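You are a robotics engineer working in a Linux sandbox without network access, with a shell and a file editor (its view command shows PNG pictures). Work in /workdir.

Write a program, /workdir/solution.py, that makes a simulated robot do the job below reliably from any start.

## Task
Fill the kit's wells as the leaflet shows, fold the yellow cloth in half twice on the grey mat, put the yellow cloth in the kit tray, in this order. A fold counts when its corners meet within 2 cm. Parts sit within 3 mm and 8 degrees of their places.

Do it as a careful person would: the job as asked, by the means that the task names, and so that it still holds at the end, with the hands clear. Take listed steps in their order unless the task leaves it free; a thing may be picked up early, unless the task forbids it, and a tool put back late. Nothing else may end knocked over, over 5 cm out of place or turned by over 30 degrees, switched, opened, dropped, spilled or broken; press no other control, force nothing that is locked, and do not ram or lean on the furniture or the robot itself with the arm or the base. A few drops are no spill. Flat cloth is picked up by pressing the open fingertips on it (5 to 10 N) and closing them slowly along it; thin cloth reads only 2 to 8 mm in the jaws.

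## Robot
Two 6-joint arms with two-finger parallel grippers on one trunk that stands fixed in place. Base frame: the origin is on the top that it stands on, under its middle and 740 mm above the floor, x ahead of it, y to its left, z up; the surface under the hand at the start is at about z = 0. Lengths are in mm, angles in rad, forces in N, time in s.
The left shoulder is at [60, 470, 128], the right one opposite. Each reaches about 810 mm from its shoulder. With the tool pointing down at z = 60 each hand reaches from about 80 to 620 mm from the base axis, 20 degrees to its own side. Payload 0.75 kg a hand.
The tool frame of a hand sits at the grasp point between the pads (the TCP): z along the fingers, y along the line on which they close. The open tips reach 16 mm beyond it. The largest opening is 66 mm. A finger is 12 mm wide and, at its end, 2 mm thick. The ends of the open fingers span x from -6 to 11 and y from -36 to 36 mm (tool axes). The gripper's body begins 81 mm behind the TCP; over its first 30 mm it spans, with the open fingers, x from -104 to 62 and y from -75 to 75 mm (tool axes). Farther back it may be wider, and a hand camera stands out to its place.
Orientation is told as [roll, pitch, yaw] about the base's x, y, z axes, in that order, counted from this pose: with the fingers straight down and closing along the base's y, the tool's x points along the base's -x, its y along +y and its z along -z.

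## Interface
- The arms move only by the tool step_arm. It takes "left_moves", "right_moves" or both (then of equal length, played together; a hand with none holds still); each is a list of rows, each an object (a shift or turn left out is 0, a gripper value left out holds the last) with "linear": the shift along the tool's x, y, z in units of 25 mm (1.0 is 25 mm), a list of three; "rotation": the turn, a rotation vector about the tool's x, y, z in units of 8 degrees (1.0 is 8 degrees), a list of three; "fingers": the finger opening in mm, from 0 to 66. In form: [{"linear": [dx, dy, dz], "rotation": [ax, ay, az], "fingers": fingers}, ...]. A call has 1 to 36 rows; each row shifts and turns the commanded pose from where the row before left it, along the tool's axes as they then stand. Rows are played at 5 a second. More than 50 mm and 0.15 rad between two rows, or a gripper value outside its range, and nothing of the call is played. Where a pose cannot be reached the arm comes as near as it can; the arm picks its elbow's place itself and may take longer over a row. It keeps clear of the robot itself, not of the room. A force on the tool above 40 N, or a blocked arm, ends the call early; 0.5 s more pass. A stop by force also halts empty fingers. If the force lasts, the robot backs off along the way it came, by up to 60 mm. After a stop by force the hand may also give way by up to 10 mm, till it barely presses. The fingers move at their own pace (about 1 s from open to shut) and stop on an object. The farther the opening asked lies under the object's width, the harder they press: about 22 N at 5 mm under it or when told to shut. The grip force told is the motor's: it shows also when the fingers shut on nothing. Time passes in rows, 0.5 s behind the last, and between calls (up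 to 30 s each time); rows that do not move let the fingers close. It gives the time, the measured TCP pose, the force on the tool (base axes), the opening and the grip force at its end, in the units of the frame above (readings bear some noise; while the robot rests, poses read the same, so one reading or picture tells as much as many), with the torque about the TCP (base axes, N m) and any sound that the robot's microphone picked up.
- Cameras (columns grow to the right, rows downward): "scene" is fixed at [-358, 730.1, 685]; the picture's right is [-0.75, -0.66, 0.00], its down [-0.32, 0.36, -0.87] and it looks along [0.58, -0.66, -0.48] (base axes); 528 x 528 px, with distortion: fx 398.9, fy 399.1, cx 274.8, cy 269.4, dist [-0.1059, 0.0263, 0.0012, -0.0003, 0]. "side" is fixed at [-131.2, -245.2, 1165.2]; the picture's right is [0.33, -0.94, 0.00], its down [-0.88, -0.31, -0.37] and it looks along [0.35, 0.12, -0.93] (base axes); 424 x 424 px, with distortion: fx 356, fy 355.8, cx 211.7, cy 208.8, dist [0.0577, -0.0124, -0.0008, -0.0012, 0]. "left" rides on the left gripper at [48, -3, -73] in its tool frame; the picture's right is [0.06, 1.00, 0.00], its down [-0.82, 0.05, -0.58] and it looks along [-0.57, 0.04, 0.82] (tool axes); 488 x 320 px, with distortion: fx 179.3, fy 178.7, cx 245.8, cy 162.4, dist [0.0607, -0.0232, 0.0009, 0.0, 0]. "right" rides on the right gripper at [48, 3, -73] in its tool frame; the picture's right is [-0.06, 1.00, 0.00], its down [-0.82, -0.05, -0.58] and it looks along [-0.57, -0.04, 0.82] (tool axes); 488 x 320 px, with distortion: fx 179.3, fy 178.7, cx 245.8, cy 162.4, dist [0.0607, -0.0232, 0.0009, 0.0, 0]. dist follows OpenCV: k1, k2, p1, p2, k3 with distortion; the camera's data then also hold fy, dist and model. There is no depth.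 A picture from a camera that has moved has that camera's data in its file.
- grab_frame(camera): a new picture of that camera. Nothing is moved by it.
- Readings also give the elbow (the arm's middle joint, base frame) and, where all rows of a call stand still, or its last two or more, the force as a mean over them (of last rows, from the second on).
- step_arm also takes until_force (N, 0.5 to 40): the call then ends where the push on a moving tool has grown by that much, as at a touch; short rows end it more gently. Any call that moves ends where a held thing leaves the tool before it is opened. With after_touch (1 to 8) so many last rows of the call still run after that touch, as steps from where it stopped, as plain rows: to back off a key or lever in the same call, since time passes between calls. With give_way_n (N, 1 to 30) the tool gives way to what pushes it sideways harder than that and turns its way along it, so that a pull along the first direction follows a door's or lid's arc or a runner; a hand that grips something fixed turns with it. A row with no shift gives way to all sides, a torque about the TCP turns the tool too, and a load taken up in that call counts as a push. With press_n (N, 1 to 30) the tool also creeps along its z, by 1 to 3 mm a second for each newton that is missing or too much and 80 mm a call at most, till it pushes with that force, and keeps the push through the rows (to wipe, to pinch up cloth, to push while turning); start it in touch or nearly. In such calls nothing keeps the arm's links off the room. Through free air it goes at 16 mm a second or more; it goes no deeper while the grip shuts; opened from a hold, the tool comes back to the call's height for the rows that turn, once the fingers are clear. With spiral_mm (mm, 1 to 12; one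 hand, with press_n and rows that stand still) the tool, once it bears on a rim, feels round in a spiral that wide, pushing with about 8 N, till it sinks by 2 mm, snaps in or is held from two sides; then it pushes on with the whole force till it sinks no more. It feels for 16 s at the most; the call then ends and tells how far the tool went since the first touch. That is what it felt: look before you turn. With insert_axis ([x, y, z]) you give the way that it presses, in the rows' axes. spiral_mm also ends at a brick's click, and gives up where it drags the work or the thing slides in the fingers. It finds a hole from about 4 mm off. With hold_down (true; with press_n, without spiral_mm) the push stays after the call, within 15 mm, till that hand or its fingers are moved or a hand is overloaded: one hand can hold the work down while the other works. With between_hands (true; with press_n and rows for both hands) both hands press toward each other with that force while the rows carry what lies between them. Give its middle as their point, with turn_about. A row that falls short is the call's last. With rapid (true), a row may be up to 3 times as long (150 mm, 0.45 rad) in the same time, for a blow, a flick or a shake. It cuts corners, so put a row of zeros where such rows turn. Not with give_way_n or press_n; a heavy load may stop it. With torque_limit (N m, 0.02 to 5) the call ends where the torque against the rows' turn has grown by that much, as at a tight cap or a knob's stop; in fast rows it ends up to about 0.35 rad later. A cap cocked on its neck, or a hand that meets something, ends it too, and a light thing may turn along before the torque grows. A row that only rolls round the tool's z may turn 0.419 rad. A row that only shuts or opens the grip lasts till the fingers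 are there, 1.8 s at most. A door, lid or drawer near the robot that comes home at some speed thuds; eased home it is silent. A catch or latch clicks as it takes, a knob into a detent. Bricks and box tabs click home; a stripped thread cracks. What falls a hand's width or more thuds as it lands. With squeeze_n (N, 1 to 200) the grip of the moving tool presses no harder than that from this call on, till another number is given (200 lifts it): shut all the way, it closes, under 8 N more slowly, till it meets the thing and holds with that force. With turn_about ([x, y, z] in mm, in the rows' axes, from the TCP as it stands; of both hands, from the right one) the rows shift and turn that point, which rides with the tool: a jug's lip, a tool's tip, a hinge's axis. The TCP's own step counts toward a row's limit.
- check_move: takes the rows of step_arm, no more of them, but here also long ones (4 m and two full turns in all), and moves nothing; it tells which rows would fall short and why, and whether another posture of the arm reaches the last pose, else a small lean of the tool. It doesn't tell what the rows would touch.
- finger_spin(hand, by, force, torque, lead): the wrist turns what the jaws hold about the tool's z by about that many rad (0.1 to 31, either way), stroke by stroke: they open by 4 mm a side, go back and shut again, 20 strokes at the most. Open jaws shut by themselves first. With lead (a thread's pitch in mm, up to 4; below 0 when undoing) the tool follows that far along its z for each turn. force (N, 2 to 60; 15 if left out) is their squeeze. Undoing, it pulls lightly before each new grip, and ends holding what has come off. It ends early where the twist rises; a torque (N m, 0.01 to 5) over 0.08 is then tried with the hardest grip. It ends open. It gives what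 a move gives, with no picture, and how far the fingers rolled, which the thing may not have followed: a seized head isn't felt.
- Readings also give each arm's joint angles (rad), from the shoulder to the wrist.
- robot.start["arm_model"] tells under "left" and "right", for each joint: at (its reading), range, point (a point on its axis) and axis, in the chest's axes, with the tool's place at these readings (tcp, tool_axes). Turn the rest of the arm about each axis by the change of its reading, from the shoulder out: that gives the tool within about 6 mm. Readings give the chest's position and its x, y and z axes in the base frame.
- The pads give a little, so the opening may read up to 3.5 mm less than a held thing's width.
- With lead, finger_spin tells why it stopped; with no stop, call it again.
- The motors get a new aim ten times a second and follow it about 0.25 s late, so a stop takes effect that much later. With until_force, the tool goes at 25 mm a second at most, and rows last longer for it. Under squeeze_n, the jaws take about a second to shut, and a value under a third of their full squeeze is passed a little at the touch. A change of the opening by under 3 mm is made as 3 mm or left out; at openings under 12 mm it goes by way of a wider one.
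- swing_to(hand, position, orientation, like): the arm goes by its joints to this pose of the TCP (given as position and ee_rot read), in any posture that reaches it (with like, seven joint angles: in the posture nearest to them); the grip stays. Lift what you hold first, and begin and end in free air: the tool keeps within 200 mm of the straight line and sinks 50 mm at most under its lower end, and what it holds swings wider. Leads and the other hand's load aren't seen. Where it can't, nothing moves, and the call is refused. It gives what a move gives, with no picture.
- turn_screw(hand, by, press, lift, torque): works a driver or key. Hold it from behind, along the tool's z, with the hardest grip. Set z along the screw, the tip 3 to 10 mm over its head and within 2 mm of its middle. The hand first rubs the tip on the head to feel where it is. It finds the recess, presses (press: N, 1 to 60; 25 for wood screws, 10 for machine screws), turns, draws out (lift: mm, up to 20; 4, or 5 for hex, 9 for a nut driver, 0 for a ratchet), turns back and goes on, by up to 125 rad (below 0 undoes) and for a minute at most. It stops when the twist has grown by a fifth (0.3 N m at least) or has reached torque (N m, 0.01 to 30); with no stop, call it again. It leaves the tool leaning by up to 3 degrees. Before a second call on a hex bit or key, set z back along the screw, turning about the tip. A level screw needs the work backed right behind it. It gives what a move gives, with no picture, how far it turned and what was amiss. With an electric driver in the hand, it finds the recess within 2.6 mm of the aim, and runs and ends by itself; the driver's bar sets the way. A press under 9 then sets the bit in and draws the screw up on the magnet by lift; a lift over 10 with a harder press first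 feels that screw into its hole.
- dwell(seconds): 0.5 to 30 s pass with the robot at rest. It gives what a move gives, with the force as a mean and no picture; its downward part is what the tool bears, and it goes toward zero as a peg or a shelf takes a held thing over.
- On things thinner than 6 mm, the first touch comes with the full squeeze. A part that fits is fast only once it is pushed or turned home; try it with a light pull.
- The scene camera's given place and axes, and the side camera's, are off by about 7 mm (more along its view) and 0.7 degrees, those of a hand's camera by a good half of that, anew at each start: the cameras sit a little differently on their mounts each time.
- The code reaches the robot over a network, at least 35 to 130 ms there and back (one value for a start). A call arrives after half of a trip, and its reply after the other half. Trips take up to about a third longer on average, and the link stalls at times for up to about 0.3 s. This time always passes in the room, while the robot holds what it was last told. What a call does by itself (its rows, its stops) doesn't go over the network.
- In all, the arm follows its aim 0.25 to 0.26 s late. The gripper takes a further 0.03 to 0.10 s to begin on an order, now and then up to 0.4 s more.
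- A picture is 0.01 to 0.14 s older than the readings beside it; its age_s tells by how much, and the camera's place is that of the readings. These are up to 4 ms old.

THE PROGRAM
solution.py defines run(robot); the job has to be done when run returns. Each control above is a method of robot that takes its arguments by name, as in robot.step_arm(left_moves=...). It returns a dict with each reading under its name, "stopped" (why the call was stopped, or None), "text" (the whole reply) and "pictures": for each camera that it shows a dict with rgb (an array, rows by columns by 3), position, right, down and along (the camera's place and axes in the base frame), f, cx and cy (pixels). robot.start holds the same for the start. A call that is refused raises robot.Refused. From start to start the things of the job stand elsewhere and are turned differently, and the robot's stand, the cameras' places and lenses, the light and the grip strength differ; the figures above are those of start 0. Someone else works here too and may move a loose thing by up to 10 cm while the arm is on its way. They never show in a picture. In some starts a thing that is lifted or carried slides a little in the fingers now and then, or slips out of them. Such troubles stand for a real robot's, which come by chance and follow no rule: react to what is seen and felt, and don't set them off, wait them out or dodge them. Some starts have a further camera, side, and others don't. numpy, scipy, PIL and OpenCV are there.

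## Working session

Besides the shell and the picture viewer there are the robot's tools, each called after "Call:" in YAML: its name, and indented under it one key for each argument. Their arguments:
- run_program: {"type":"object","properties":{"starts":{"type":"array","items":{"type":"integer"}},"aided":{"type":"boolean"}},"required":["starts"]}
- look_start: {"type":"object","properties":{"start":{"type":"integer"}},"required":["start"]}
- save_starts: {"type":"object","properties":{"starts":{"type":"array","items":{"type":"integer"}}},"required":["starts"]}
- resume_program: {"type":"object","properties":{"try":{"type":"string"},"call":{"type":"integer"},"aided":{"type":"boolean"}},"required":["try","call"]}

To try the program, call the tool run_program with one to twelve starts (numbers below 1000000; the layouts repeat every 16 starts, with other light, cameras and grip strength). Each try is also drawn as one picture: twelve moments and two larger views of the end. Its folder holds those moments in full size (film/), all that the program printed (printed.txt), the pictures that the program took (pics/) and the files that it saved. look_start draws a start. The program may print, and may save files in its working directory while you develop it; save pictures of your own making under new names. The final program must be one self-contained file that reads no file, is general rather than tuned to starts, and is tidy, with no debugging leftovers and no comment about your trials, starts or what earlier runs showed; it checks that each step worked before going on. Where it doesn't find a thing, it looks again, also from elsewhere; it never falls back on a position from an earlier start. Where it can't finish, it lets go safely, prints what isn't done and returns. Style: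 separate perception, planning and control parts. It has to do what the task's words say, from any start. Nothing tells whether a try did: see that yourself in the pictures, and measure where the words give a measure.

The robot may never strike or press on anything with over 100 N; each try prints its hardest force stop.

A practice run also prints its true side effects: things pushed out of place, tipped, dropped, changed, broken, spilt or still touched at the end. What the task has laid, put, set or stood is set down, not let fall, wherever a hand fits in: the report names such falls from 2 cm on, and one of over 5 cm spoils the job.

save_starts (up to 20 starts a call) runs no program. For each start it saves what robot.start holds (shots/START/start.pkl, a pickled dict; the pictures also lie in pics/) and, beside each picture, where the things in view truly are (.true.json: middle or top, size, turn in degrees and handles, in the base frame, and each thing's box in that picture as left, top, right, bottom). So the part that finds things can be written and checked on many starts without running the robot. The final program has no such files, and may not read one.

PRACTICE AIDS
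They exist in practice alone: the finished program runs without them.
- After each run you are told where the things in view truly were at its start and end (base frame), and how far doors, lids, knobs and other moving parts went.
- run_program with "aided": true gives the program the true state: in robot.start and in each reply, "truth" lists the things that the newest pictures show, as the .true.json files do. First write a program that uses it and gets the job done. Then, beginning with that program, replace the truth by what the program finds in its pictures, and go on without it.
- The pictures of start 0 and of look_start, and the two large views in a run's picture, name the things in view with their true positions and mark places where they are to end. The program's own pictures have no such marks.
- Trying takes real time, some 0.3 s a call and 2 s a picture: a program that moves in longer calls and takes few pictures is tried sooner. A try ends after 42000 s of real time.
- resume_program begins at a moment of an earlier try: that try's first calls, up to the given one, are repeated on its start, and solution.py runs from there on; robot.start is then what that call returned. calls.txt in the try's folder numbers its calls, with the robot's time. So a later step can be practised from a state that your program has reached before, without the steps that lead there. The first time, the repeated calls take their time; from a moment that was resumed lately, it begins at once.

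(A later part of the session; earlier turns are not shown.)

```bash
cd /workdir && cat src/60_control.py src/45_find_cloth.py
```

```text
# ======================================================================================
# Control: moving the hands
# ======================================================================================

ROW_SHIFT, ROW_TURN, MOST_ROWS = 25.0, 8 * DEG, 36
OTHER = {"left": "right", "right": "left"}
OUT_OF_REACH = "out of reach"
PARKS = {"left": tool_pose([300, 400, 230], -60 * DEG), "right": tool_pose([260, -330, 230], 45 * DEG)}


class Hand:
    """One arm as it is driven: where it is, and what it has been told.

    The joints stop short of their aim by their friction and hang below it by the arm's weight, so
    the pose that is commanded leads the wanted one by both.
    """

    PLAY = np.array([4.5, 8, 8, 0.5, 1, 5]) * 1e-3
    GIVE = np.array([0, 2.2, 3.2, 13, 13, 0]) * 1e-6

    def __init__(self, name, start):
        self.name = name
        self.arm = Arm(start["arm_model"][name], np.array(start["chest position"]))
        self.take(start)
        self.arm.mount = self.read.inverse() * View(start["pictures"][name]).read_pose
        self.command = self.read
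        self.lead, self.bias = np.zeros(6), np.zeros(6)
        self.aim, self.push = self.joints, 0.0

    def take(self, reply):
        roll, pitch, yaw = reply[self.name + "_ee_rot"]
        self.read = tool_pose(reply[self.name + "_position"], yaw, pitch, roll)
        self.joints = self.arm.read_joints(self.read)
        self.gap = reply[self.name + "_finger_gap"]
        self.holds = reply[self.name + "_gripper_force"] > 4 and self.gap > 0.7
        self.force = np.array(reply[self.name + "_wrist_force"])

    @property
    def pose(self):
        """Where the tool truly is."""
        return self.arm.true_pose(self.joints)

    @property
    def goal(self):
        """Where the tool was last meant to be."""
        return self.arm.true_pose(self.aim)

    @property
    def surfaces(self):
        return self.arm.surfaces(self.joints, hand_points(self.gap))

    def sag(self, q):
        return np.array([0, 0.002 + 0.018 * self.arm.levers(q)[0], 0.010, 0, 0, 0])

    def give(self, q):
        """How far the joints give way to the force with which the fingertips are to push on the table."""
        if not self.push:
            return 0
        heights = np.array([self.arm.read_pose(q + step)(TIP)[2] for step in 1e-3 * np.eye(6)]) - self.arm.read_pose(q)(TIP)[2]
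        return self.GIVE * self.push * heights * 1e3

    def row_to(self, q):
        """The row that brings the joints from their last aim to q, or as far toward it as a row can."""
        self.lead = np.clip(self.lead + 5 * (q - self.aim), -self.PLAY, self.PLAY)
        self.aim = q
        step = self.command.inverse() * self.arm.read_pose(self.arm.within_reach(q + self.lead + self.bias - self.sag(q) - self.give(q)))
        shift, turn = step.p, rotation_vector(step.R)
        share = 1 / max(norm(shift) / 49.5, norm(turn) / 0.148, 1)
        self.command = self.command * Pose(share * shift, rotation(share * turn))
        return {"linear": (share * shift / ROW_SHIFT).tolist(), "rotation": (share * turn / ROW_TURN).tolist()}

    def restart(self, command):
        """Goes on from where the joints are, the robot's commanded pose being this one."""
        self.command, self.aim = command, self.joints
        self.lead, self.bias = np.zeros(6), np.zeros(6)

    def go_on(self):
        """Goes on after the robot has made the pose in which it rests its commanded one."""
        self.command, self.aim, self.bias = self.read, self.joints, self.sag(self.joints)

    def accept(self):
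        """Takes the place where the joints have come to rest as their aim, without moving them."""
        self.bias = self.arm.read_joints(self.command) - self.joints - self.lead + self.sag(self.joints)
        self.aim = self.joints


class Driver:
    """Plays paths of true tool poses on the robot and takes pictures."""

    def __init__(self, robot):
        self.robot = robot
        self.hands = {name: Hand(name, robot.start) for name in ("left", "right")}
        self.arms = {name: hand.arm for name, hand in self.hands.items()}

    def take(self, reply):
        for hand in self.hands.values():
            hand.take(reply)
        return reply

    def look(self, camera):
        view = View(self.robot.grab_frame(camera=camera)["pictures"][camera])
        if camera in self.hands:
            hand = self.hands[camera]
            view.hand, view.gap = camera, hand.gap
            view.joints = hand.arm.read_joints(view.read_pose * hand.arm.mount.inverse())
            view.pose = hand.arm.true_pose(view.joints) * hand.arm.true_mount()
            view.hide_fingers(hand.arm.true_mount())
            view.hide_small(self.hands[OTHER[camera]].surfaces[0], 16)
        return view

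    def synchronise(self, name):
        """Makes the commanded pose known again, by a swing to where the hand is."""
        hand = self.hands[name]
        hand.restart(hand.arm.read_pose(hand.arm.within_reach(hand.joints - hand.sag(hand.joints))))
        angles = Rotation.from_matrix(hand.command.R @ POINTING_DOWN).as_euler("xyz")
        try:
            self.take(self.robot.swing_to(hand=name, position=hand.command.p.tolist(), orientation=angles.tolist()))
        except self.robot.Refused:
            LOG("refused sync")

    def play(self, paths, gaps=None, **options):
        """Plays lists of joint angles, one for each row, and gives why that was stopped, if it was.

        gaps gives a hand's opening, or a list of openings for the rows.
        """
        count = max(len(path) for path in paths.values())
        for first in range(0, count, MOST_ROWS):
            moves, commanded = {}, {}
            for name, path in paths.items():
                hand, rows = self.hands[name], []
                commanded[name] = [hand.command]
                for index in range(first, min(first + MOST_ROWS, count)):
                    rows.append(hand.row_to(path[min(index, len(path) - 1)]))
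                    commanded[name].append(hand.command)
                    if gaps and name in gaps:
                        openings = np.atleast_1d(gaps[name])
                        rows[-1]["fingers"] = float(np.clip(openings[min(index, len(openings) - 1)], 0, FULL_GAP))
                moves[name + "_moves"] = rows
            reply = self.take(self.robot.step_arm(**moves, **options))
            stopped = reply["stopped"]
            if stopped:
                for name in paths:
                    hand = self.hands[name]
                    if "on the row's line" in stopped:
                        hand.restart(nearest_on_path(commanded[name], hand.read.p))
                    else:
                        hand.go_on()
                return stopped
            short = [name for name in paths if any(key.startswith(name + " hand out of reach") for key in reply)]
            for name in short:
                LOG("SHORT", [v for k, v in reply.items() if "out of reach" in k])
                self.synchronise(name)
            if short:
                return OUT_OF_REACH
        return None

    def move(self, routes, speed=200.0, gaps=None, rest=0, **options):
        """Moves hands together along straight lines through poses, and waits rest rows."""
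        routes = {name: [self.hands[name].goal] + (route if isinstance(route, list) else [route]) for name, route in routes.items()}
        paths = joint_paths(self.arms, routes, speed)
        return self.play({name: path + path[-1:] * rest for name, path in paths.items()}, gaps, **options)

    def swing(self, scene, name, pose, gap):
        """Takes a hand that stands free to a pose, keeping clear of all things and of the other arm."""
        hand = self.hands[name]
        for _ in range(3):
            rows = free_swing(hand.arm, scene, hand.aim, hand.arm.joints(pose), hand_points(max(gap, hand.gap)), self.hands[OTHER[name]].surfaces)
            if self.play({name: rows}, {name: gap}) in (None, OUT_OF_REACH):
                return
            self.move({name: hand.goal.shifted(25 * Z)}, speed=60)
        raise Hindered("a hand met something")

    def settle(self, goals, point=TIP, tolerance=0.6, tries=3, upright=0.3):
        """Corrects hands that stand free near their goals till a point of the tool is within tolerance; its height counts by upright."""
        for _ in range(tries):
            off = {}
            for name, goal in goals.items():
                self.hands[name].accept()
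                miss = self.hands[name].pose(point) - goal(point)
                if norm(miss * [1, 1, upright]) > tolerance:
                    off[name] = goal if upright else goal.shifted(np.clip(miss[2], -3, 3) * Z)
            if not off:
                return
            self.move(off, speed=20)

    def grip(self, gaps, **options):
        """Opens or shuts fingers where the hands stand."""
        self.take(self.robot.step_arm(**{name + "_moves": [{"fingers": float(gap)}] for name, gap in gaps.items()}, **options))

    def shut_slowly(self, names):
        """Shuts hands in small steps where they stand."""
        first = max(self.hands[name].gap for name in names)
        rows = [{"fingers": float(gap)} for gap in np.r_[np.linspace(first, 13, 2 + int(first / 7))[1:], 0, 0]]
        if self.take(self.robot.step_arm(**{name + "_moves": rows for name in names}))["stopped"]:
            for name in names:
                self.hands[name].go_on()
            self.slide_fingers(dict.fromkeys(names, 0), 0)

    def slide_fingers(self, sides, gap, **options):
        """Opens or shuts hands slowly, moving each so that its finger on one side (1 or -1, along y) stays put, or rises to keep the other up."""
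        hands = {name: self.hands[name] for name in sides}
        starts = {name: (hand.goal, hand.gap) for name, hand in hands.items()}

        def pose_at(name, opening):
            start, first = starts[name]
            shift = sides[name] * (first - opening) / 2 * start.R[:, 1]
            return start.shifted(shift + max(-2 * shift[2], 0) * (opening > first) * Z)

        for _ in range(4):
            ends = {name: np.maximum([hand.gap, gap], 13) for name, hand in hands.items()}
            count = 2 + int(max(np.ptp(pair) for pair in ends.values()) / 5.5)
            openings = {name: np.r_[np.linspace(*ends[name], count)[int(hand.gap > 13):], gap, gap] for name, hand in hands.items()}
            paths = {name: [hand.arm.joints(pose_at(name, opening)) for opening in openings[name]] for name, hand in hands.items()}
            if not self.play(paths, openings, **options):
                return

    def press(self, names, force):
        """Pushes fingertips that have just been set on the table down with a force."""
        for name in names:
            hand = self.hands[name]
            hand.aim, hand.push = hand.arm.joints(hand.goal.shifted(np.clip(hand.pose(TIP)[2] - 1, 0, 3) * Z)), force
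        self.play({name: [self.hands[name].aim] * 2 for name in names})

    def relax(self):
        for hand in self.hands.values():
            hand.push = 0.0

    def retire(self):
        """Sets down what the hands hold, opens them and takes them clear of all things."""
        self.relax()
        for name, hand in self.hands.items():
            self.synchronise(name)
            if hand.holds:
                self.move({name: hand.goal.shifted(-hand.goal(TIP)[2] * Z)}, speed=22, until_force=6)
                self.grip({name: min(hand.gap + 15, FULL_GAP)})
            self.move({name: hand.goal.shifted(max(150 - hand.goal.p[2], 0) * Z)}, speed=80)


class Worker:
    """Moves one hand about among the things on the table."""

    def __init__(self, driver, scene, name):
        self.driver, self.scene, self.name = driver, scene, name
        self.hand = driver.hands[name]
        self.load = np.zeros((0, 3))

    def move(self, route, gap=None, **options):
        return self.driver.move({self.name: route}, gaps=None if gap is None else {self.name: gap}, **options)

    def travel(self, goal, gap=None, without=()):
        """Brings the hand over all things to the goal, or as near above it as there is room."""
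        body = np.r_[hand_points(gap or self.hand.gap), hand_points(self.hand.gap), self.load]
        route = route_over(self.hand.arm, self.scene, self.hand.goal, goal, body, 14, without)
        if route[0].p[2] > self.hand.goal.p[2] + 3:
            self.move(route[0], speed=120)
        return self.move(route[1:], gap)

    def look_round(self, spots, gap=None, without=()):
        """Views of these spots of the table, each from two sides and from above all parts."""
        views = []
        for spot in spots:
            for pose in lookouts(self.hand.arm, spot):
                self.travel(pose, gap, without)
                views.append(self.driver.look(self.name))
        return views


# ======================================================================================
# Perception: the cloth
# ======================================================================================

# For no fold, one and two: the least and the greatest lengths of the sides, the greatest skew in degrees and the greatest stray.
FOLDED_SHAPES = [(286, 312, 4, 10.5), ([138, 138, 280, 280], [156, 156, 312, 312], 5, 14), (132, 168, 8, 15)]


@dataclass(eq=False)
class Corner:
    """A corner of the cloth's outline: its tip, the way into it, how much it looks like one of the cloth's own, and its place on the outline."""
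    tip: np.ndarray
    inward: np.ndarray
    merit: float
    place: int


class Outline:
    """The outline of the cloth within a square round a spot, each place as the views from most nearly above show it."""

    def __init__(self, views, scene, spot, half, cell, height=1.5):
        self.origin, count = at_height(spot, height) - [half, half, 0], int(2 * half / cell)
        axis = (np.arange(count) + 0.5) * cell - 0.5
        points = self.origin + np.stack(np.meshgrid(axis, axis, [0]), -1)[:, :, 0]
        values, weights = [], []
        for view in views:
            pixels, sight = view.project(points).astype(np.float32), points - view.pose.p
            values.append(cv2.remap(view.yellowness, pixels, None, cv2.INTER_LINEAR))
            weights.append(view.lookup(view.hidden, pixels)[1] * (300 * sight[..., 2] / norm(sight) ** 2) ** 16)
        best = np.max(weights, 0)
        value = np.average(values, 0, np.array(weights) + 1e-30)
        value[(best == 0) | (abs(scene.leaflet.inverse()(points)) < LEAFLET_HALF + 9 * Z).all(-1)] = 0
        size = (int(count * cell),) * 2
        self.unseen = cv2.copyMakeBorder(cv2.resize(np.uint8(best == 0), size)[1:-1, 1:-1], 1, 1, 1, 1, cv2.BORDER_CONSTANT, value=1)
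        sheen = (value > 0.18) & (abs(scene.mat.inverse()(points)) < MAT_HALF + [-8, -8, 99]).all(-1)
        value = np.maximum(value, 0.6 * cv2.erode(np.uint8(sheen), np.ones((3, 3)), iterations=int(4 / cell)))
        mask = np.uint8(cv2.resize(value.astype(np.float32), size, interpolation=cv2.INTER_CUBIC) > 0.45)
        contours = cv2.findContours(mask, cv2.RETR_EXTERNAL, cv2.CHAIN_APPROX_NONE)[0]
        contour = max(contours, key=cv2.contourArea, default=np.zeros((1, 1, 2), np.int32))
        self.area = cv2.contourArea(contour)
        self.mask = cv2.drawContours(np.zeros_like(mask), [contour], 0, 1, -1)
        self.centre = self.origin * [1, 1, 0] + np.r_[np.argwhere(self.mask).mean(0)[::-1], 0]
        self.points = self.origin * [1, 1, 0] + self.evened(contour[::-1, 0])
        self.sure = self.at(cv2.dilate(self.unseen, np.ones((7, 7))), self.points) == 0

    @staticmethod
    def evened(contour):
        """Points 1 mm apart on a closed line of cells."""
        line = gaussian_filter1d(contour.astype(float), 1, axis=0, mode="wrap")
        line = np.r_[line, line[:1]]
        run = np.r_[0, np.cumsum(norm(np.diff(line, axis=0)))]
        steps = np.arange(0, max(run[-1], 1))
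        return np.c_[np.interp(steps, run, line[:, 0]), np.interp(steps, run, line[:, 1]), 0 * steps]

    def at(self, image, points):
        cells = np.clip(np.rint(points - self.origin).astype(int), 0, len(image) - 1)
        return image[cells[..., 1], cells[..., 0]]

    def along(self, place, steps):
        return self.points[(place + np.asarray(steps)) % len(self.points)]

    def corners(self):
        """The outline's outward corners, anticlockwise: the sharp ones, and those whose tip is tucked in."""
        places, found = np.arange(len(self.points)), []
        for step, corner_at in ((12, self.sharp_corner), (40, self.blunt_corner)):
            ahead, behind = (unit(self.along(places, sign * step) - self.points) for sign in (1, -1))
            opening = np.arctan2(np.cross(ahead, behind)[:, 2], (ahead * behind).sum(1)) % (2 * np.pi)
            sharpest = (opening == minimum_filter1d(opening, 7 + 2 * step, mode="wrap")) & (opening < 150 * DEG)
            found += map(corner_at, np.flatnonzero(sharpest & minimum_filter1d(self.sure, 31, mode="wrap")))
        kept = []
        for corner in sorted(found, key=lambda corner: -corner.merit):
            if all(norm(self.points[corner.place] - self.points[other.place]) > 28 for other in kept):
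                kept.append(corner)
        return sorted(kept, key=lambda corner: corner.place)

    def outer_corners(self):
        """Four different corners that lie far out along the diagonals, anticlockwise from the near right one; the cloth's own go first."""
        ways = heading((np.arange(4) - 1.5) * np.pi / 2)
        corners = self.corners() + [self.sharp_corner(place) for place in (self.points @ ways.T).argmax(0)]
        tips = np.array([corner.tip for corner in corners])
        merits = tips @ ways.T + [[50 * corner.merit] for corner in corners]
        fours = itertools.product(*np.argsort(-merits, 0)[:5].T)
        return [corners[index] for index in max(fours, key=lambda four: merits[four, range(4)].sum() - 1e3 * (pdist(tips[list(four)]) < 30).sum())]

    def arms_at(self, place, first, last):
        """The outline's two stretches on either side of a place: their middles and ways, the angle between them and how crooked they are."""
        arms = np.array([self.along(place, sign * np.arange(first, last)) for sign in (1, -1)])
        half = (last - first) // 2
        middles, ways = arms.mean(1), unit(arms[:, half:].mean(1) - arms[:, :half].mean(1))
        angle = np.arctan2(np.cross(*ways)[2], ways[0] @ ways[1]) % (2 * np.pi)
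        return middles, ways, angle, abs(np.cross(arms - middles[:, None], ways[:, None])[..., 2]).mean()

    def sharp_corner(self, place):
        middles, ways, angle, crooked = self.arms_at(place, 4, 27)
        blunt = abs(np.cross(self.points[place] - middles, ways)[:, 2]).mean()
        merit = np.exp(-((angle - 88 * DEG) / (30 * DEG)) ** 2 - (crooked / 0.8) ** 2 - (blunt / 3.5) ** 2)
        return Corner(self.points[place], unit(ways.sum(0)), merit, place)

    def blunt_corner(self, place):
        middles, ways, angle, crooked = self.arms_at(place, 30, 90)
        if abs(angle - 88 * DEG) > 45 * DEG:
            return self.sharp_corner(place)
        tip = middles[0] + ways[0] * np.cross(middles[1] - middles[0], ways[1])[2] / np.sin(angle)
        merit = 0.6 * np.exp(-((angle - 85 * DEG) / (30 * DEG)) ** 2 - (crooked / 2) ** 2 - (norm(self.points - tip).min() / 25) ** 2)
        return Corner(tip, unit(ways.sum(0)), merit, place) if merit > 0.1 else self.sharp_corner(place)

    def edge(self, first, second):
        """The outline from one corner on to another."""
        return np.r_[[first.tip], self.along(first.place, np.arange(30, (second.place - first.place) % len(self.points) - 29)), [second.tip]]

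    def foothold(self, tip, inner, gap):
        """The place nearest to a corner at which both fingertips, open by gap along inner, stand on the cloth; None if there is none."""
        axes = np.array([inner, np.cross(Z, inner)])
        steps = grid(np.arange(10, 75, 1.5), np.arange(-54, 55, 1.5))
        feet = np.r_[[(-gap / 2 - 7, 0)], grid([-gap / 2, gap / 2], [-13, 13])] @ axes
        steps = steps[self.at(self.mask, tip + steps[:, None] @ axes + feet).all(1)]
        return tip + steps[(abs(steps) @ [2.5, 1]).argmin()] @ axes if len(steps) else None

    def side_line(self, start, end):
        """The straight line, in homogeneous form, that fits the outline between two of its corners."""
        x, y, _ = placed(*start[:2], bearing(end - start)).inverse()(self.points).T
        near = self.points[(abs(y) < 25) & (x > 15) & (x < norm(end - start) - 15)]
        along_x, along_y, x, y = cv2.fitLine(np.float32(np.r_[near, [start, end]][:, :2]), cv2.DIST_HUBER, 0, 0.01, 0.001).ravel().astype(float)
        return np.cross([x, y, 1], [along_x, along_y, 0])

    def quad(self, way):
        """The points in which the lines of the four sides meet, anticlockwise, the first side running most nearly in this way."""
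        turn = cv2.minAreaRect(self.points[:, :2].astype(np.float32))[2] * DEG
        tips = self.points[(self.points @ heading(turn + (np.arange(4) + 0.5) * np.pi / 2).T).argmax(0)]
        lines = np.array([self.side_line(*ends) for ends in zip(tips, np.roll(tips, -1, 0))])
        meets = np.cross(np.roll(lines, 1, 0), lines)
        tips = np.nan_to_num(meets / (meets[:, 2:] + 1e-9)) * [1, 1, 0]
        return np.roll(tips, -(unit(np.roll(tips, -1, 0) - tips) @ way).argmax(), 0)

    def shape(self):
        """The lengths of the quad's sides from the shortest up, how far its corners are from square, and how far the outline strays from it."""
        tips = self.quad(X)
        sides = np.roll(tips, -1, 0) - tips
        beyond = np.cross(self.points[:, None] - tips, unit(sides))[..., 2]
        return np.sort(norm(sides)), np.arcsin(abs((unit(sides) * np.roll(unit(sides), 1, 0)).sum(1)).max()), abs(beyond.max(1)).max()

    def has_folds(self, folds, slack=0.0):
        """Whether the outline is that of the cloth lying flat after so many folds in half, to within some slack."""
        sides, skew, stray = self.shape()
        least, most, most_skew, most_stray = FOLDED_SHAPES[folds]
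        return (sides > np.subtract(least, slack)).all() and (sides < most).all() and skew < (most_skew + slack / 4) * DEG and stray < most_stray + slack

    def lies_in_bay(self, tray):
        x, y, _ = tray.inverse()(self.points).T
        return -TRAY_RIM[0] < x.min() and x.max() < FOAM_FRONT + 8 and abs(y).max() < TRAY_RIM[1]

    def has_moved(self, view):
        """Whether a view shows bare table well inside the outline."""
        inside = np.argwhere(cv2.erode(self.mask, np.ones((21, 21)))[::4, ::4])[:, ::-1] * 4
        values, seen = view.lookup(view.yellowness, view.project(self.origin + np.c_[inside, np.zeros(len(inside))]))
        LOG("bare", seen.sum(), (values[seen] < 0.12).sum())
        return (values[seen] < 0.12).sum() > 25 + 0.03 * seen.sum()
```

```bash
cd /workdir && cat exps/039.py dev/job.py dev/harness.py dev/post.py dev/peek2.py dev/dryjob.py; for s in 140 141 142 143 144 145 146 147 148 149 150; do echo "== $s"; grep -E "ARCH|RESULT|HINDERED|STOP|Trace|time up" runs/039_start$s/log.txt | cut -c1-220; done
```

```text
import sys; sys.path.insert(0,'/workdir/dev')
from job import *
def before(r):
    P.ARCH_HEIGHTS={"right":22,"left":(13,16)[START%2]}; P.PACKET_DRAW=(0,14,24)[START%3]; r.say('ARCH',P.ARCH_HEIGHTS,P.PACKET_DRAW)
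def after(r,c,kind):
    if kind=='second fold' and not c.outline.has_folds(2): raise TimeUp
run=job(520,after,before)
"""the whole job under the harness: logs the truth beside what the program sees"""
import os,re
from harness import *
from prog import *
START=int(re.search(r'start(\d+)',os.getcwd()).group(1)) if 'start' in os.getcwd() else 0
def ints(a): return np.round(a).astype(int).tolist()
class TimeUp(BaseException): pass
def apart(r):
    C=r.corners(); return np.sort(norm(C[:,None]-C)[np.triu_indices(4,1)])
def hooks(r,cap=1e9,after=None):
    """after(r,cloth) runs after each look"""
    r.keep.update(looks=[],snaps=[]); survey0=P.survey; make0=P.Cloth.make; r.move=r.made=None
    def survey(d):
        scene,o=survey0(d); tc=r.truth['kit tray']['centre']; r.off=scene.tray*placed(tc[0],tc[1],0).inverse(); r.d=d
        r.keep.update(arms=d.arms,scene=scene,off=r.off); return scene,o
    def make(c,move): r.move=move; make0(c,move); r.made=move
    def which(c):
        dist=norm((r.off(r.corners())-c.tip)[:,:2]); return f'c{dist.argmin()}@{dist.min():.0f} m{c.merit:.2f}'
    def looked(c,n):
        idx=[i for i,x in enumerate(r.calls) if x['name']=='grab_frame'][-n]; C=r.off(r.corners()); t=r.truth['yellow cloth']; s,sk,st=c.outline.shape()
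        m=r.made; r.made=None; kind=m.kind if m else 'none'; r.keep['looks'].append((kind,idx,len(r.calls)))
        seen=('| seen',round(c.outline.area/900),ints(s),round(sk/DEG,1),round(st,1),'ok' if c.outline.has_folds(c.folds) else 'not')
        if kind in ('first fold','second fold','stow'):
            end,way=(np.mean([s.poses[i](TIP) for s in m.sweeps.values()],0) for i in (-1,-2)); laid=placed(*end[:2],bearing(end-way))
            r.say('RESULT',kind,'pairs',ints(apart(r)),'C',ints(laid.inverse()(C)),t['top_z'],*seen)
        else: r.say('LOOK',kind,n,ints(C),ints(apart(r)),t['lies_open'],t['top_z'],*seen)
        if after: after(r,c,kind)
        if r.time>cap and c.folds==0: raise TimeUp
    def snap(tag):
        if not tag.startswith(('second','tent')): return
        n0=len(r.calls); [r.d.look(n) for n in ('left','scene')]; r.keep['snaps'].append((tag,n0,len(r.calls)))
        sw=r.move.sweeps; a,b=(sw[n].poses[1 if tag.endswith(('tent','down','pinch')) else -1](TIP) for n in ('left','right')); f=line_across(a,b)[0]
        r.say(tag,ints(f.inverse()(r.off(r.corners()))),[ints(f.inverse()(h.pose(TIP))) for h in r.d.hands.values()],[h.gap for h in r.d.hands.values()])
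    P.survey,P.Cloth.make,P.WHICH,P.LOOKED,P.SNAP=survey,make,which,looked,snap
def job(cap=1e9,after=None,before=None):
    def body(r):
        hooks(r,cap,after)
        if before: before(r)
        P.print=lambda *a: (r.say('PRINT',*a),print(*a))
        try: P.run(r)
        except TimeUp: r.say('time up')
    return harnessed(body)
import sys,pickle,time,traceback,shutil
sys.path.insert(0,'/workdir/dev')
import numpy as np
import prog as P
np.set_printoptions(precision=1,suppress=True,linewidth=200)
class Proxy:
    """records every call; keeps the truth; say() writes to log.txt"""
    def __init__(s,robot):
        s._r=robot; s.start=robot.start; s.Refused=robot.Refused; s.calls=[]; s.truth={}; s.t0=time.time(); s.time=0; s.f=open('log.txt','w'); s.keep={}; s.n=0; s.dump=open('log.pkl','wb')
        s._note('start',{},robot.start); shutil.copy('/workdir/dev/prog.py','prog_used.py')
    def _note(s,name,kw,r):
        for t in r.get('truth',[]) or []:
            if 'centre' in t and not(t['name']=='leaflet' and t['centre'][1]>500): s.truth[t['name']]=t
        s.time=r.get('time',s.time); s.last=r
        pickle.dump(dict(name=name,kw=kw,reply=dict(r),truth=dict(s.truth),time=s.time),s.dump); s.calls.append(dict(name=name))
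    def __getattr__(s,name):
        if name.startswith('_'): raise AttributeError(name)
        def call(**kw):
            r=getattr(s._r,name)(**kw); s.n+=1; s._note(name,kw,r)
            if r.get('stopped') and 'until_force' not in kw: s.say('STOP',r['stopped'][:150])
            return r
        return call
    def say(s,*a): print(f'[{s.n} {s.time:.0f}s]',*a,file=s.f,flush=True)
    def corners(s): return np.array(s.truth['yellow cloth']['own_corners'])
    def save(s): pickle.dump(dict(keep=s.keep),s.dump); s.dump.flush(); s.say('real',round(time.time()-s.t0))
def harnessed(body):
    def run(robot):
        r=Proxy(robot); P.LOG=r.say; P.ROBOT=r
        try: body(r)
        except BaseException: r.say(traceback.format_exc()); print(traceback.format_exc().splitlines()[-1][:80])
        finally: r.save()
    return run
import sys; sys.path.insert(0,'/workdir/dev')
from orth import *
# post.py index cols half cell runs...: the index-th look of each run, contrast stretched
def one(run,k,half,cell):
    L,sc,vs=calibrated(run); off=L['keep']['off']; tag,a,b=L['keep']['looks'][k]
    t=L['calls'][b-1]['truth']['yellow cloth']; C=off(np.array(t['own_corners'])); mid=(C.min(0)+C.max(0))/4+off(np.array(t['centre']))/2
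    im=top([v for v in vs if a<=v.index<b],mid,half,cell).astype(float); y=(im[...,0]+im[...,1])/2-im[...,2]>50
    lo,hi=np.percentile(im[y][:,1],[1,99.5]); g=np.clip((im[...,1]-lo)/(hi-lo),0,1)*215+40
    im=np.where(y[...,None],g[...,None]*[1,1,.6],im*.35).astype(np.uint8).copy()
    for j,c in enumerate(C):
        p=((mid+half-c)[[1,0]]/cell).astype(int); cv2.circle(im,tuple(p),3,(255,0,0),1); cv2.putText(im,f'{j}:{c[2]:.0f}',tuple(p+[5,5]),0,0.36,(255,40,40),1)
    return im,f"{run[9:]}/{k} {t['lies_open']} t{t['top_z']:.0f}"
if __name__=='__main__':
    r=[one(x.split('/')[0],int(x.split('/')[1]) if '/' in x else int(sys.argv[1]),float(sys.argv[3]),float(sys.argv[4])) for x in sys.argv[5:]]
    sheet([x[0] for x in r],int(sys.argv[2]),labels=[x[1] for x in r])
import sys,re; sys.path.insert(0,'/workdir/dev')
from an import *
# peek2.py pattern cols RUN...
ims=[];lab=[]
for run in sys.argv[3:]:
    L=load(run); seen=set()
    for tag,a,b in L['keep'].get('snaps',[]):
        if re.search(sys.argv[1],tag) and tag not in seen:
            seen.add(tag)
            for c in L['calls'][a:b]:
                if c['name']=='grab_frame' and c['kw']['camera']=='left':
                    im=np.asarray(c['reply']['pictures']['left']['rgb'])[40:220,125:365].astype(float)
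                    ims.append(cv2.resize(np.clip(im*1.15,0,255),None,fx=2,fy=2,interpolation=cv2.INTER_CUBIC)); lab.append(f"{run[9:]} {tag}")
sheet(ims,int(sys.argv[2]),labels=lab)
"""dryjob.py START: solution.py under its harness on the mock, with made-up outlines"""
import sys,os,json,glob; sys.path.insert(0,'/workdir/dev')
N=int(sys.argv[1]); os.makedirs(f'/tmp/dry_start{N}',exist_ok=True); os.chdir(f'/tmp/dry_start{N}')
from mock import *
k=N%16; arms,sc=pickle.load(open('/workdir/dev/scenes.pkl','rb'))[2]; sc.parts={p:sc.tray*p.well for p in PARTS}; sc.seated=list(PARTS)
start=pickle.load(open(f'/workdir/shots/2/start.pkl','rb'))
start['truth']=[t for f in glob.glob(f'/workdir/shots/2/pics/*.true.json') for t in (lambda j: j if isinstance(j,list) else j.get('things',j.get('truth')))(json.load(open(f)))]
sq=ClothPlanner(arms,sc).square; flat=outline_of(sq*Pose([-25,-20,0])*placed(0,0,.3),148,148)
strip=outline_of(STRIP_PLACES[0]*Pose(-54*X),74,148); packet=outline_of(PACKET_PLACES[0]*Pose(-60*X),72,74)
heap=outline_of(sq*Pose([-75,-70,0]),70,70); after=dict(pull=flat,hang=outline_of(sq*placed(0,0,.8),180,70),stow=outline_of(sc.tray*Pose(-32*X),74,74)); after.update({'first fold':strip,'second fold':packet})
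def survey(d):
    for n,h in d.hands.items(): h.arm=d.arms[n]=arms[n]
    d.move(PARKS); return sc,heap
last=[heap]; make0=Cloth.make
def make(c,m): make0(c,m); last[0]=after.get(m.kind,flat)
Cloth.make=make; P.survey=survey; Kit.fill=Kit.check_tray=lambda k: None; P.Outline=lambda *a: copy.copy(last[0])
g={}; exec(open('/workdir/solution.py').read(),g); g['run'](Mock(start))
print(''.join(l[:170].rstrip()+'\n' for l in open('log.txt') if not any(w in l for w in ('touch','PULL','pinched'))))
== 140
[0 0s] ARCH {'right': 22, 'left': 13} 24
[108 155s] STOP stopped in row 7 (right hand): the held thing left the tool; the commanded pose is now the measured one
[108 155s] HINDERED putty jar the part has slipped or met something 1.0
[279 431s] RESULT first fold pairs [2, 6, 295, 296, 298, 300] C [[-115, -155, 2], [-116, -153, 1], [-130, 145, 1], [-135, 141, 1]] 13.0 | seen 49 [147, 149, 294, 302] 1.9 4.3 ok
[322 492s] RESULT second fold pairs [3, 5, 6, 11, 16, 17] C [[-86, -100, 1], [-95, -96, 4], [-102, -94, 4], [-99, -94, 6]] 18.0 | seen 25 [148, 152, 152, 155] 1.7 4.9 ok
[349 528s] RESULT stow pairs [4, 9, 13, 21, 26, 30] C [[-135, -64, 5], [-141, -58, 9], [-144, -55, 9], [-115, -64, 10]] 36.0 | seen 24 [142, 143, 147, 162] 5.2 4.8 ok
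== 141
[0 0s] ARCH {'right': 22, 'left': 16} 0
[242 357s] RESULT first fold pairs [1, 2, 295, 296, 297, 297] C [[-133, 134, 2], [-107, -160, 7], [-107, -160, 6], [-133, 136, 1]] 12.0 | seen 49 [146, 150, 297, 298] 0.7 4.1 ok
[283 420s] RESULT second fold pairs [3, 7, 13, 14, 19, 19] C [[-114, -89, 6], [-119, -86, 1], [-131, -82, 1], [-132, -81, 4]] 27.0 | seen 26 [147, 151, 151, 163] 3.8 8.6 ok
[310 455s] RESULT stow pairs [2, 5, 8, 35, 37, 41] C [[-110, -69, 5], [-142, -53, 5], [-142, -51, 6], [-144, -47, 9]] 24.0 | seen 26 [141, 146, 162, 165] 7.6 14.9 ok
== 142
[0 0s] ARCH {'right': 22, 'left': 13} 14
[226 322s] RESULT first fold pairs [10, 10, 290, 297, 297, 304] C [[-126, -150, 8], [-126, -143, 1], [-125, 153, 4], [-132, 147, 3]] 12.0 | seen 49 [145, 150, 293, 304] 3.1 5.7 ok
[268 380s] RESULT second fold pairs [8, 15, 18, 29, 39, 41] C [[-63, -101, 1], [-102, -99, 3], [-104, -106, 6], [-90, -110, 6]] 26.0 | seen 25 [145, 150, 153, 159] 4.1 6.9 ok
[293 411s] RESULT stow pairs [6, 6, 9, 30, 30, 31] C [[-139, -56, 5], [-139, -52, 9], [-139, -56, 14], [-113, -69, 9]] 36.0 | seen 25 [142, 144, 160, 161] 7.2 11.1 ok
== 143
[0 0s] ARCH {'right': 22, 'left': 16} 24
[230 336s] RESULT first fold pairs [5, 18, 292, 293, 294, 295] C [[-137, 137, 4], [-105, -153, 20], [-108, -156, 2], [-132, 138, 3]] 20.0 | seen 48 [146, 148, 296, 296] 0.5 4.2 ok
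[274 402s] RESULT second fold pairs [7, 8, 12, 12, 15, 17] C [[-95, -99, 13], [-87, -97, 1], [-99, -95, 3], [-101, -95, 10]] 18.0 | seen 25 [146, 150, 151, 154] 2.9 3.5 ok
[298 434s] RESULT stow pairs [4, 5, 9, 9, 13, 13] C [[-136, -58, 18], [-134, -58, 5], [-136, -55, 9], [-139, -54, 17]] 18.0 | seen 24 [145, 146, 147, 148] 1.3 2.6 ok
== 144
[0 0s] ARCH {'right': 22, 'left': 13} 0
[229 329s] RESULT first fold pairs [8, 13, 290, 294, 297, 301] C [[-123, 152, 4], [-124, -142, 14], [-122, -150, 3], [-130, 148, 3]] 14.0 | seen 49 [146, 147, 296, 301] 1.6 4.5 ok
[274 401s] RESULT second fold pairs [3, 7, 7, 13, 16, 18] C [[-117, -90, 8], [-103, -86, 1], [-116, -88, 1], [-120, -90, 7]] 19.0 | seen 24 [144, 149, 150, 151] 4.3 3.9 ok
[301 434s] RESULT stow pairs [3, 4, 6, 7, 9, 9] C [[-139, -53, 14], [-137, -53, 5], [-139, -51, 7], [-142, -53, 12]] 18.0 | seen 24 [146, 146, 147, 149] 1.8 2.7 ok
== 145
[0 0s] ARCH {'right': 22, 'left': 16} 14
[244 362s] RESULT first fold pairs [5, 10, 295, 296, 299, 300] C [[-136, 131, 2], [-98, -162, 3], [-88, -165, 3], [-131, 131, 1]] 23.0 | seen 48 [142, 150, 295, 299] 2.1 6.1 ok
[267 406s] HINDERED a hand has missed the cloth
[335 526s] time up
== 146
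[0 0s] ARCH {'right': 22, 'left': 13} 24
[102 136s] STOP stopped in row 6 (right hand): the held thing left the tool; the commanded pose is now the measured one
[102 136s] HINDERED putty jar the part has slipped or met something 0.0
[200 265s] STOP stopped in row 3 (left hand): the held thing left the tool; the commanded pose is now the measured one
[279 393s] RESULT first fold pairs [5, 5, 294, 295, 298, 299] C [[-132, 147, 2], [-131, -148, 9], [-133, -147, 5], [-130, 151, 1]] 11.0 | seen 49 [147, 149, 292, 300] 1.8 5.0 ok
[322 456s] RESULT second fold pairs [7, 7, 7, 10, 11, 16] C [[-90, -100, 6], [-82, -96, 1], [-93, -96, 1], [-97, -102, 3]] 18.0 | seen 25 [145, 152, 153, 153] 2.1 3.0 ok
[350 491s] RESULT stow pairs [3, 5, 6, 6, 6, 7] C [[-137, -62, 11], [-137, -63, 5], [-142, -62, 6], [-142, -63, 9]] 19.0 | seen 24 [145, 146, 147, 150] 1.4 1.7 ok
== 147
[0 0s] ARCH {'right': 22, 'left': 16} 0
[241 349s] RESULT first fold pairs [4, 7, 291, 294, 297, 300] C [[-108, -158, 2], [-107, -154, 1], [-132, 142, 3], [-135, 136, 3]] 14.0 | seen 48 [144, 145, 296, 302] 1.9 5.6 ok
[283 412s] RESULT second fold pairs [7, 7, 9, 12, 18, 19] C [[-102, -93, 1], [-119, -86, 2], [-120, -93, 5], [-113, -92, 6]] 20.0 | seen 25 [150, 151, 151, 156] 2.0 3.7 ok
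[311 447s] RESULT stow pairs [5, 7, 8, 9, 11, 12] C [[-139, -60, 5], [-146, -53, 9], [-148, -56, 12], [-141, -57, 13]] 26.0 | seen 25 [145, 149, 149, 154] 3.2 2.9 ok
== 148
[0 0s] ARCH {'right': 22, 'left': 13} 14
[198 279s] RESULT first fold pairs [4, 8, 295, 296, 297, 297] C [[-135, 147, 3], [-129, -149, 13], [-132, -148, 5], [-131, 148, 2]] 13.0 | seen 48 [148, 148, 291, 299] 1.8 4.3 ok
[240 346s] RESULT second fold pairs [2, 6, 6, 10, 13, 14] C [[-107, -91, 7], [-96, -91, 1], [-106, -91, 1], [-109, -91, 6]] 19.0 | seen 25 [148, 150, 150, 153] 2.3 2.4 ok
[268 382s] RESULT stow pairs [5, 5, 6, 6, 7, 9] C [[-139, -60, 11], [-139, -62, 5], [-144, -61, 6], [-144, -57, 10]] 17.0 | seen 24 [146, 146, 150, 152] 2.3 2.5 ok
== 149
[0 0s] ARCH {'right': 22, 'left': 16} 24
[287 401s] RESULT first fold pairs [4, 5, 296, 297, 298, 299] C [[-133, 148, 1], [-126, -149, 8], [-126, -148, 4], [-129, 150, 1]] 12.0 | seen 49 [148, 150, 296, 300] 1.8 2.8 ok
[330 468s] RESULT second fold pairs [5, 11, 11, 12, 21, 21] C [[-97, -97, 1], [-103, -88, 1], [-114, -85, 1], [-115, -86, 6]] 25.0 | seen 27 [148, 153, 160, 162] 4.1 11.4 ok
[354 500s] RESULT stow pairs [3, 4, 7, 35, 37, 39] C [[-111, -72, 5], [-138, -50, 5], [-140, -48, 6], [-141, -47, 10]] 23.0 | seen 26 [141, 147, 163, 170] 8.4 19.5 not
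== 150
[0 0s] ARCH {'right': 22, 'left': 13} 0
[244 352s] RESULT first fold pairs [4, 7, 297, 297, 297, 297] C [[-108, -157, 3], [-105, -157, 1], [-126, 139, 1], [-133, 138, 1]] 15.0 | seen 49 [146, 148, 299, 300] 0.9 5.1 ok
[286 415s] RESULT second fold pairs [3, 7, 10, 11, 18, 20] C [[-100, -96, 1], [-109, -92, 5], [-119, -89, 6], [-116, -90, 7]] 18.0 | seen 26 [150, 151, 152, 157] 1.5 6.6 ok
[312 448s] RESULT stow pairs [3, 6, 8, 8, 13, 14] C [[-133, -64, 5], [-136, -60, 11], [-141, -54, 11], [-139, -55, 13]] 19.0 | seen 25 [145, 149, 151, 158] 3.3 4.5 ok
```

```bash
cd /workdir && for r in 038_start131 039_start145; do echo "== $r"; grep -E "LOOK|RESULT|MOVE|HANG|HINDERED|pinched|STOP|Trace|time up" runs/$r/log.txt | cut -c1-210 | awk '/first fold/{f=1} f'; done
```

```text
== 038_start131
[314 408s] MOVE first fold -39 {'right': (array([223.3,  55.2,   0.7]), array([  1.,  12., -99.]), array([   0.,    0., -100.])), 'left': (array([253.1, 301.3,   0.1]), array([   0.,    0., -100.]), array([   0
[326 435s] pinched r 8N gap 4.4 l 16N gap 5.0
[341 458s] RESULT first fold pairs [20, 46, 264, 283, 296, 316] C [[-132, 135, 5], [-102, -146, 9], [-65, -173, 9], [-131, 116, 2]] 32.0 | seen 48 [144, 148, 296, 302] 2.6 19.4 not
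[341 458s] HANG [229.7 268.1   0. ] c0@4 m0.66 47
[341 458s] MOVE hang -13 {'left': (array([236.9, 237.9,   0.1]), array([   0.,    0., -100.]), array([   0.,    0., -100.]))}
[349 475s] pinched l 9N gap 3.6
[363 497s] LOOK hang 4 [[387, 318, 1], [267, 239, 2], [248, 213, 1], [353, 301, 2]] [32, 38, 107, 138, 144, 175] 0.29 42.0 | seen 26 [63, 109, 235, 315] 41.5 37.7 not
[363 497s] time up
== 039_start145
[215 307s] MOVE first fold -45 {'right': (array([242.4,  70.5,   0.7]), array([  1.,  12., -99.]), array([   0.,    0., -100.])), 'left': (array([258.4, 322.1,   0.1]), array([   0.,    0., -100.]), array([   0
[228 336s] pinched r 11N gap 3.8 l 10N gap 3.1
[244 362s] RESULT first fold pairs [5, 10, 295, 296, 299, 300] C [[-136, 131, 2], [-98, -162, 3], [-88, -165, 3], [-131, 131, 1]] 23.0 | seen 48 [142, 150, 295, 299] 2.1 6.1 ok
[244 362s] MOVE second fold -88 {'left': (array([160.5, 130.6,   0.1]), array([   0.,    0., -100.]), array([   0.,    0., -100.])), 'right': (array([259.4,  73.8,   1.9]), array([-31.,  18., -93.]), array([-28
[256 391s] pinched r 9N gap 3.6
[265 401s] pinched l -1N gap 0.0 r 1N gap 2.4
[267 406s] HINDERED a hand has missed the cloth
[276 418s] LOOK none 4 [[241, 228, 5], [121, 9, 5], [120, -3, 4], [243, 229, 1]] [5, 12, 250, 252, 261, 263] 0.45 33.0 | seen 42 [140, 145, 261, 273] 3.2 9.1 not
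[276 418s] HANG [373.9 160.9   0. ] c3@148 m0.90 47
[276 418s] HANG [373.9 160.9   0. ] c3@148 m0.90 58
[276 418s] MOVE hang -16 {'left': (array([342.4, 152.6,   0.7]), array([ -3.,  12., -99.]), array([   0.,    0., -100.]))}
[284 435s] pinched l 6N gap 3.1
[297 457s] LOOK hang 4 [[257, 353, 1], [289, 69, 17], [231, 123, 1], [301, 258, 2]] [82, 105, 152, 190, 231, 286] 0.33 50.0 | seen 30 [115, 119, 201, 293] 38.0 30.4 not
[297 457s] HANG [288.6  71.5   0. ] c1@3 m0.31 47
[297 457s] MOVE hang -28 {'left': (array([292.4, 115.9,   0.1]), array([   0.,    0., -100.]), array([   0.,    0., -100.]))}
[305 477s] pinched l 6N gap 4.1
[319 502s] LOOK hang 4 [[314, 120, 3], [408, 321, 4], [240, 214, 1], [143, 160, 11]] [112, 120, 176, 199, 222, 311] 0.35 64.0 | seen 32 [98, 106, 257, 324] 49.3 61.0 not
[319 502s] MOVE pull -16 {'left': (array([167.6, 128.9,   1.3]), array([ -0.,  24., -97.]), array([ -0.,  24., -97.]))}
[335 526s] LOOK pull 4 [[274, 48, 5], [305, 240, 6], [158, 89, 1], [92, -20, 5]] [123, 127, 194, 195, 211, 336] 0.39 37.0 | seen 35 [79, 102, 287, 381] 33.6 51.4 not
[335 526s] time up
```

```bash
cd /workdir && for s in 038_start139 039_start140 039_start142 039_start144 039_start146 039_start147 039_start148 039_start150; do echo "== $s"; awk '/RESULT second/{f=1} f' runs/$s/log.txt | grep -v bare | cut -c1-200; done
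```

```text
== 038_start139
[267 390s] RESULT second fold pairs [11, 11, 14, 16, 17, 21] C [[-103, -90, 1], [-112, -85, 4], [-118, -94, 7], [-103, -102, 8]] 21.0 | seen 26 [144, 153, 159, 159] 4.7 10.3 ok
[269 391s] tray fit 99 [-0.1  0.1  0. ]
[269 391s] MOVE stow -15 {'right': (array([163.7,  46.5,   5.5]), array([   0.,    0., -100.]), array([   0.,    0., -100.]))}
[279 405s] touch r [ 0.6 -1.3  5.3]
[280 407s] pinched r 1N gap 4.5
[294 426s] RESULT stow pairs [6, 13, 15, 27, 28, 30] C [[-141, -49, 5], [-138, -43, 16], [-142, -45, 19], [-116, -59, 13]] 38.0 | seen 24 [143, 143, 154, 157] 5.1 6.6 ok
[294 426s] PRINT Done: the wells are filled, and the cloth is folded twice and lies in the tray.
[294 426s] real 1846
== 039_start140
[322 492s] RESULT second fold pairs [3, 5, 6, 11, 16, 17] C [[-86, -100, 1], [-95, -96, 4], [-102, -94, 4], [-99, -94, 6]] 18.0 | seen 25 [148, 152, 152, 155] 1.7 4.9 ok
[324 494s] tray fit 100 [0.  1.3 0. ]
[324 494s] MOVE stow -12 {'right': (array([158.1,  34. ,   5.5]), array([   0.,    0., -100.]), array([   0.,    0., -100.]))}
[334 508s] touch r [-1.4 -1.5  5.1]
[335 510s] pinched r 0N gap 3.2
[349 528s] RESULT stow pairs [4, 9, 13, 21, 26, 30] C [[-135, -64, 5], [-141, -58, 9], [-144, -55, 9], [-115, -64, 10]] 36.0 | seen 24 [142, 143, 147, 162] 5.2 4.8 ok
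[349 528s] PRINT Done: the wells are filled, and the cloth is folded twice and lies in the tray.
[349 528s] real 2071
== 039_start142
[268 380s] RESULT second fold pairs [8, 15, 18, 29, 39, 41] C [[-63, -101, 1], [-102, -99, 3], [-104, -106, 6], [-90, -110, 6]] 26.0 | seen 25 [145, 150, 153, 159] 4.1 6.9 ok
[270 381s] tray fit 97 [-0.3 -0.3  0. ]
[270 381s] MOVE stow -15 {'right': (array([159.4,  41.6,   5.5]), array([   0.,    0., -100.]), array([   0.,    0., -100.]))}
[277 392s] touch r [-0.5  0.4 -0.5]
[278 394s] pinched r 1N gap 2.7
[293 411s] RESULT stow pairs [6, 6, 9, 30, 30, 31] C [[-139, -56, 5], [-139, -52, 9], [-139, -56, 14], [-113, -69, 9]] 36.0 | seen 25 [142, 144, 160, 161] 7.2 11.1 ok
[293 411s] PRINT Done: the wells are filled, and the cloth is folded twice and lies in the tray.
[293 411s] real 1721
== 039_start144
[274 401s] RESULT second fold pairs [3, 7, 7, 13, 16, 18] C [[-117, -90, 8], [-103, -86, 1], [-116, -88, 1], [-120, -90, 7]] 19.0 | seen 24 [144, 149, 150, 151] 4.3 3.9 ok
[276 402s] tray fit 92 [0.6 0.3 0. ]
[276 402s] MOVE stow -16 {'right': (array([164.5,  48.3,   5.5]), array([   0.,    0., -100.]), array([   0.,    0., -100.]))}
[286 415s] touch r [-0.2 -0.8  1.3]
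[287 417s] pinched r 0N gap 3.6
[301 434s] RESULT stow pairs [3, 4, 6, 7, 9, 9] C [[-139, -53, 14], [-137, -53, 5], [-139, -51, 7], [-142, -53, 12]] 18.0 | seen 24 [146, 146, 147, 149] 1.8 2.7 ok
[301 434s] PRINT Done: the wells are filled, and the cloth is folded twice and lies in the tray.
[301 434s] real 1818
== 039_start146
[322 456s] RESULT second fold pairs [7, 7, 7, 10, 11, 16] C [[-90, -100, 6], [-82, -96, 1], [-93, -96, 1], [-97, -102, 3]] 18.0 | seen 25 [145, 152, 153, 153] 2.1 3.0 ok
[324 458s] tray fit 92 [-0.4  1.1  0. ]
[324 458s] MOVE stow -16 {'right': (array([153.4,  34.8,   5.5]), array([   0.,    0., -100.]), array([   0.,    0., -100.]))}
[334 471s] touch r [ 0.6 -0.9  5.2]
[335 473s] pinched r 2N gap 3.2
[350 491s] RESULT stow pairs [3, 5, 6, 6, 6, 7] C [[-137, -62, 11], [-137, -63, 5], [-142, -62, 6], [-142, -63, 9]] 19.0 | seen 24 [145, 146, 147, 150] 1.4 1.7 ok
[350 491s] PRINT Done: the wells are filled, and the cloth is folded twice and lies in the tray.
[350 491s] real 2000
== 039_start147
[283 412s] RESULT second fold pairs [7, 7, 9, 12, 18, 19] C [[-102, -93, 1], [-119, -86, 2], [-120, -93, 5], [-113, -92, 6]] 20.0 | seen 25 [150, 151, 151, 156] 2.0 3.7 ok
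[285 413s] tray fit 106 [-0.1 -0.1  0. ]
[285 413s] MOVE stow -18 {'right': (array([166.1,  47.8,   5.5]), array([   0.,    0., -100.]), array([   0.,    0., -100.]))}
[295 427s] touch r [-0.8  0.2  6.1]
[296 429s] pinched r 0N gap 2.5
[311 447s] RESULT stow pairs [5, 7, 8, 9, 11, 12] C [[-139, -60, 5], [-146, -53, 9], [-148, -56, 12], [-141, -57, 13]] 26.0 | seen 25 [145, 149, 149, 154] 3.2 2.9 ok
[311 447s] PRINT Done: the wells are filled, and the cloth is folded twice and lies in the tray.
[311 447s] real 1818
== 039_start148
[240 346s] RESULT second fold pairs [2, 6, 6, 10, 13, 14] C [[-107, -91, 7], [-96, -91, 1], [-106, -91, 1], [-109, -91, 6]] 19.0 | seen 25 [148, 150, 150, 153] 2.3 2.4 ok
[242 347s] tray fit 95 [-0.2  0.4  0. ]
[242 347s] MOVE stow -15 {'right': (array([164.3,  39.7,   5.5]), array([   0.,    0., -100.]), array([   0.,    0., -100.]))}
[252 361s] touch r [ 0.3 -0.2  3.7]
[253 363s] pinched r 1N gap 3.8
[268 382s] RESULT stow pairs [5, 5, 6, 6, 7, 9] C [[-139, -60, 11], [-139, -62, 5], [-144, -61, 6], [-144, -57, 10]] 17.0 | seen 24 [146, 146, 150, 152] 2.3 2.5 ok
[268 382s] PRINT Done: the wells are filled, and the cloth is folded twice and lies in the tray.
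[268 382s] real 1603
== 039_start150
[286 415s] RESULT second fold pairs [3, 7, 10, 11, 18, 20] C [[-100, -96, 1], [-109, -92, 5], [-119, -89, 6], [-116, -90, 7]] 18.0 | seen 26 [150, 151, 152, 157] 1.5 6.6 ok
[288 416s] tray fit 95 [0.2 1.9 0. ]
[288 416s] MOVE stow -18 {'right': (array([170. ,  44.3,   5.5]), array([   0.,    0., -100.]), array([   0.,    0., -100.]))}
[296 428s] touch r [ 0.3 -0.4  2.9]
[297 430s] pinched r 0N gap 3.4
[312 448s] RESULT stow pairs [3, 6, 8, 8, 13, 14] C [[-133, -64, 5], [-136, -60, 11], [-141, -54, 11], [-139, -55, 13]] 19.0 | seen 25 [145, 149, 151, 158] 3.3 4.5 ok
[312 448s] PRINT Done: the wells are filled, and the cloth is folded twice and lies in the tray.
[312 448s] real 1819
```

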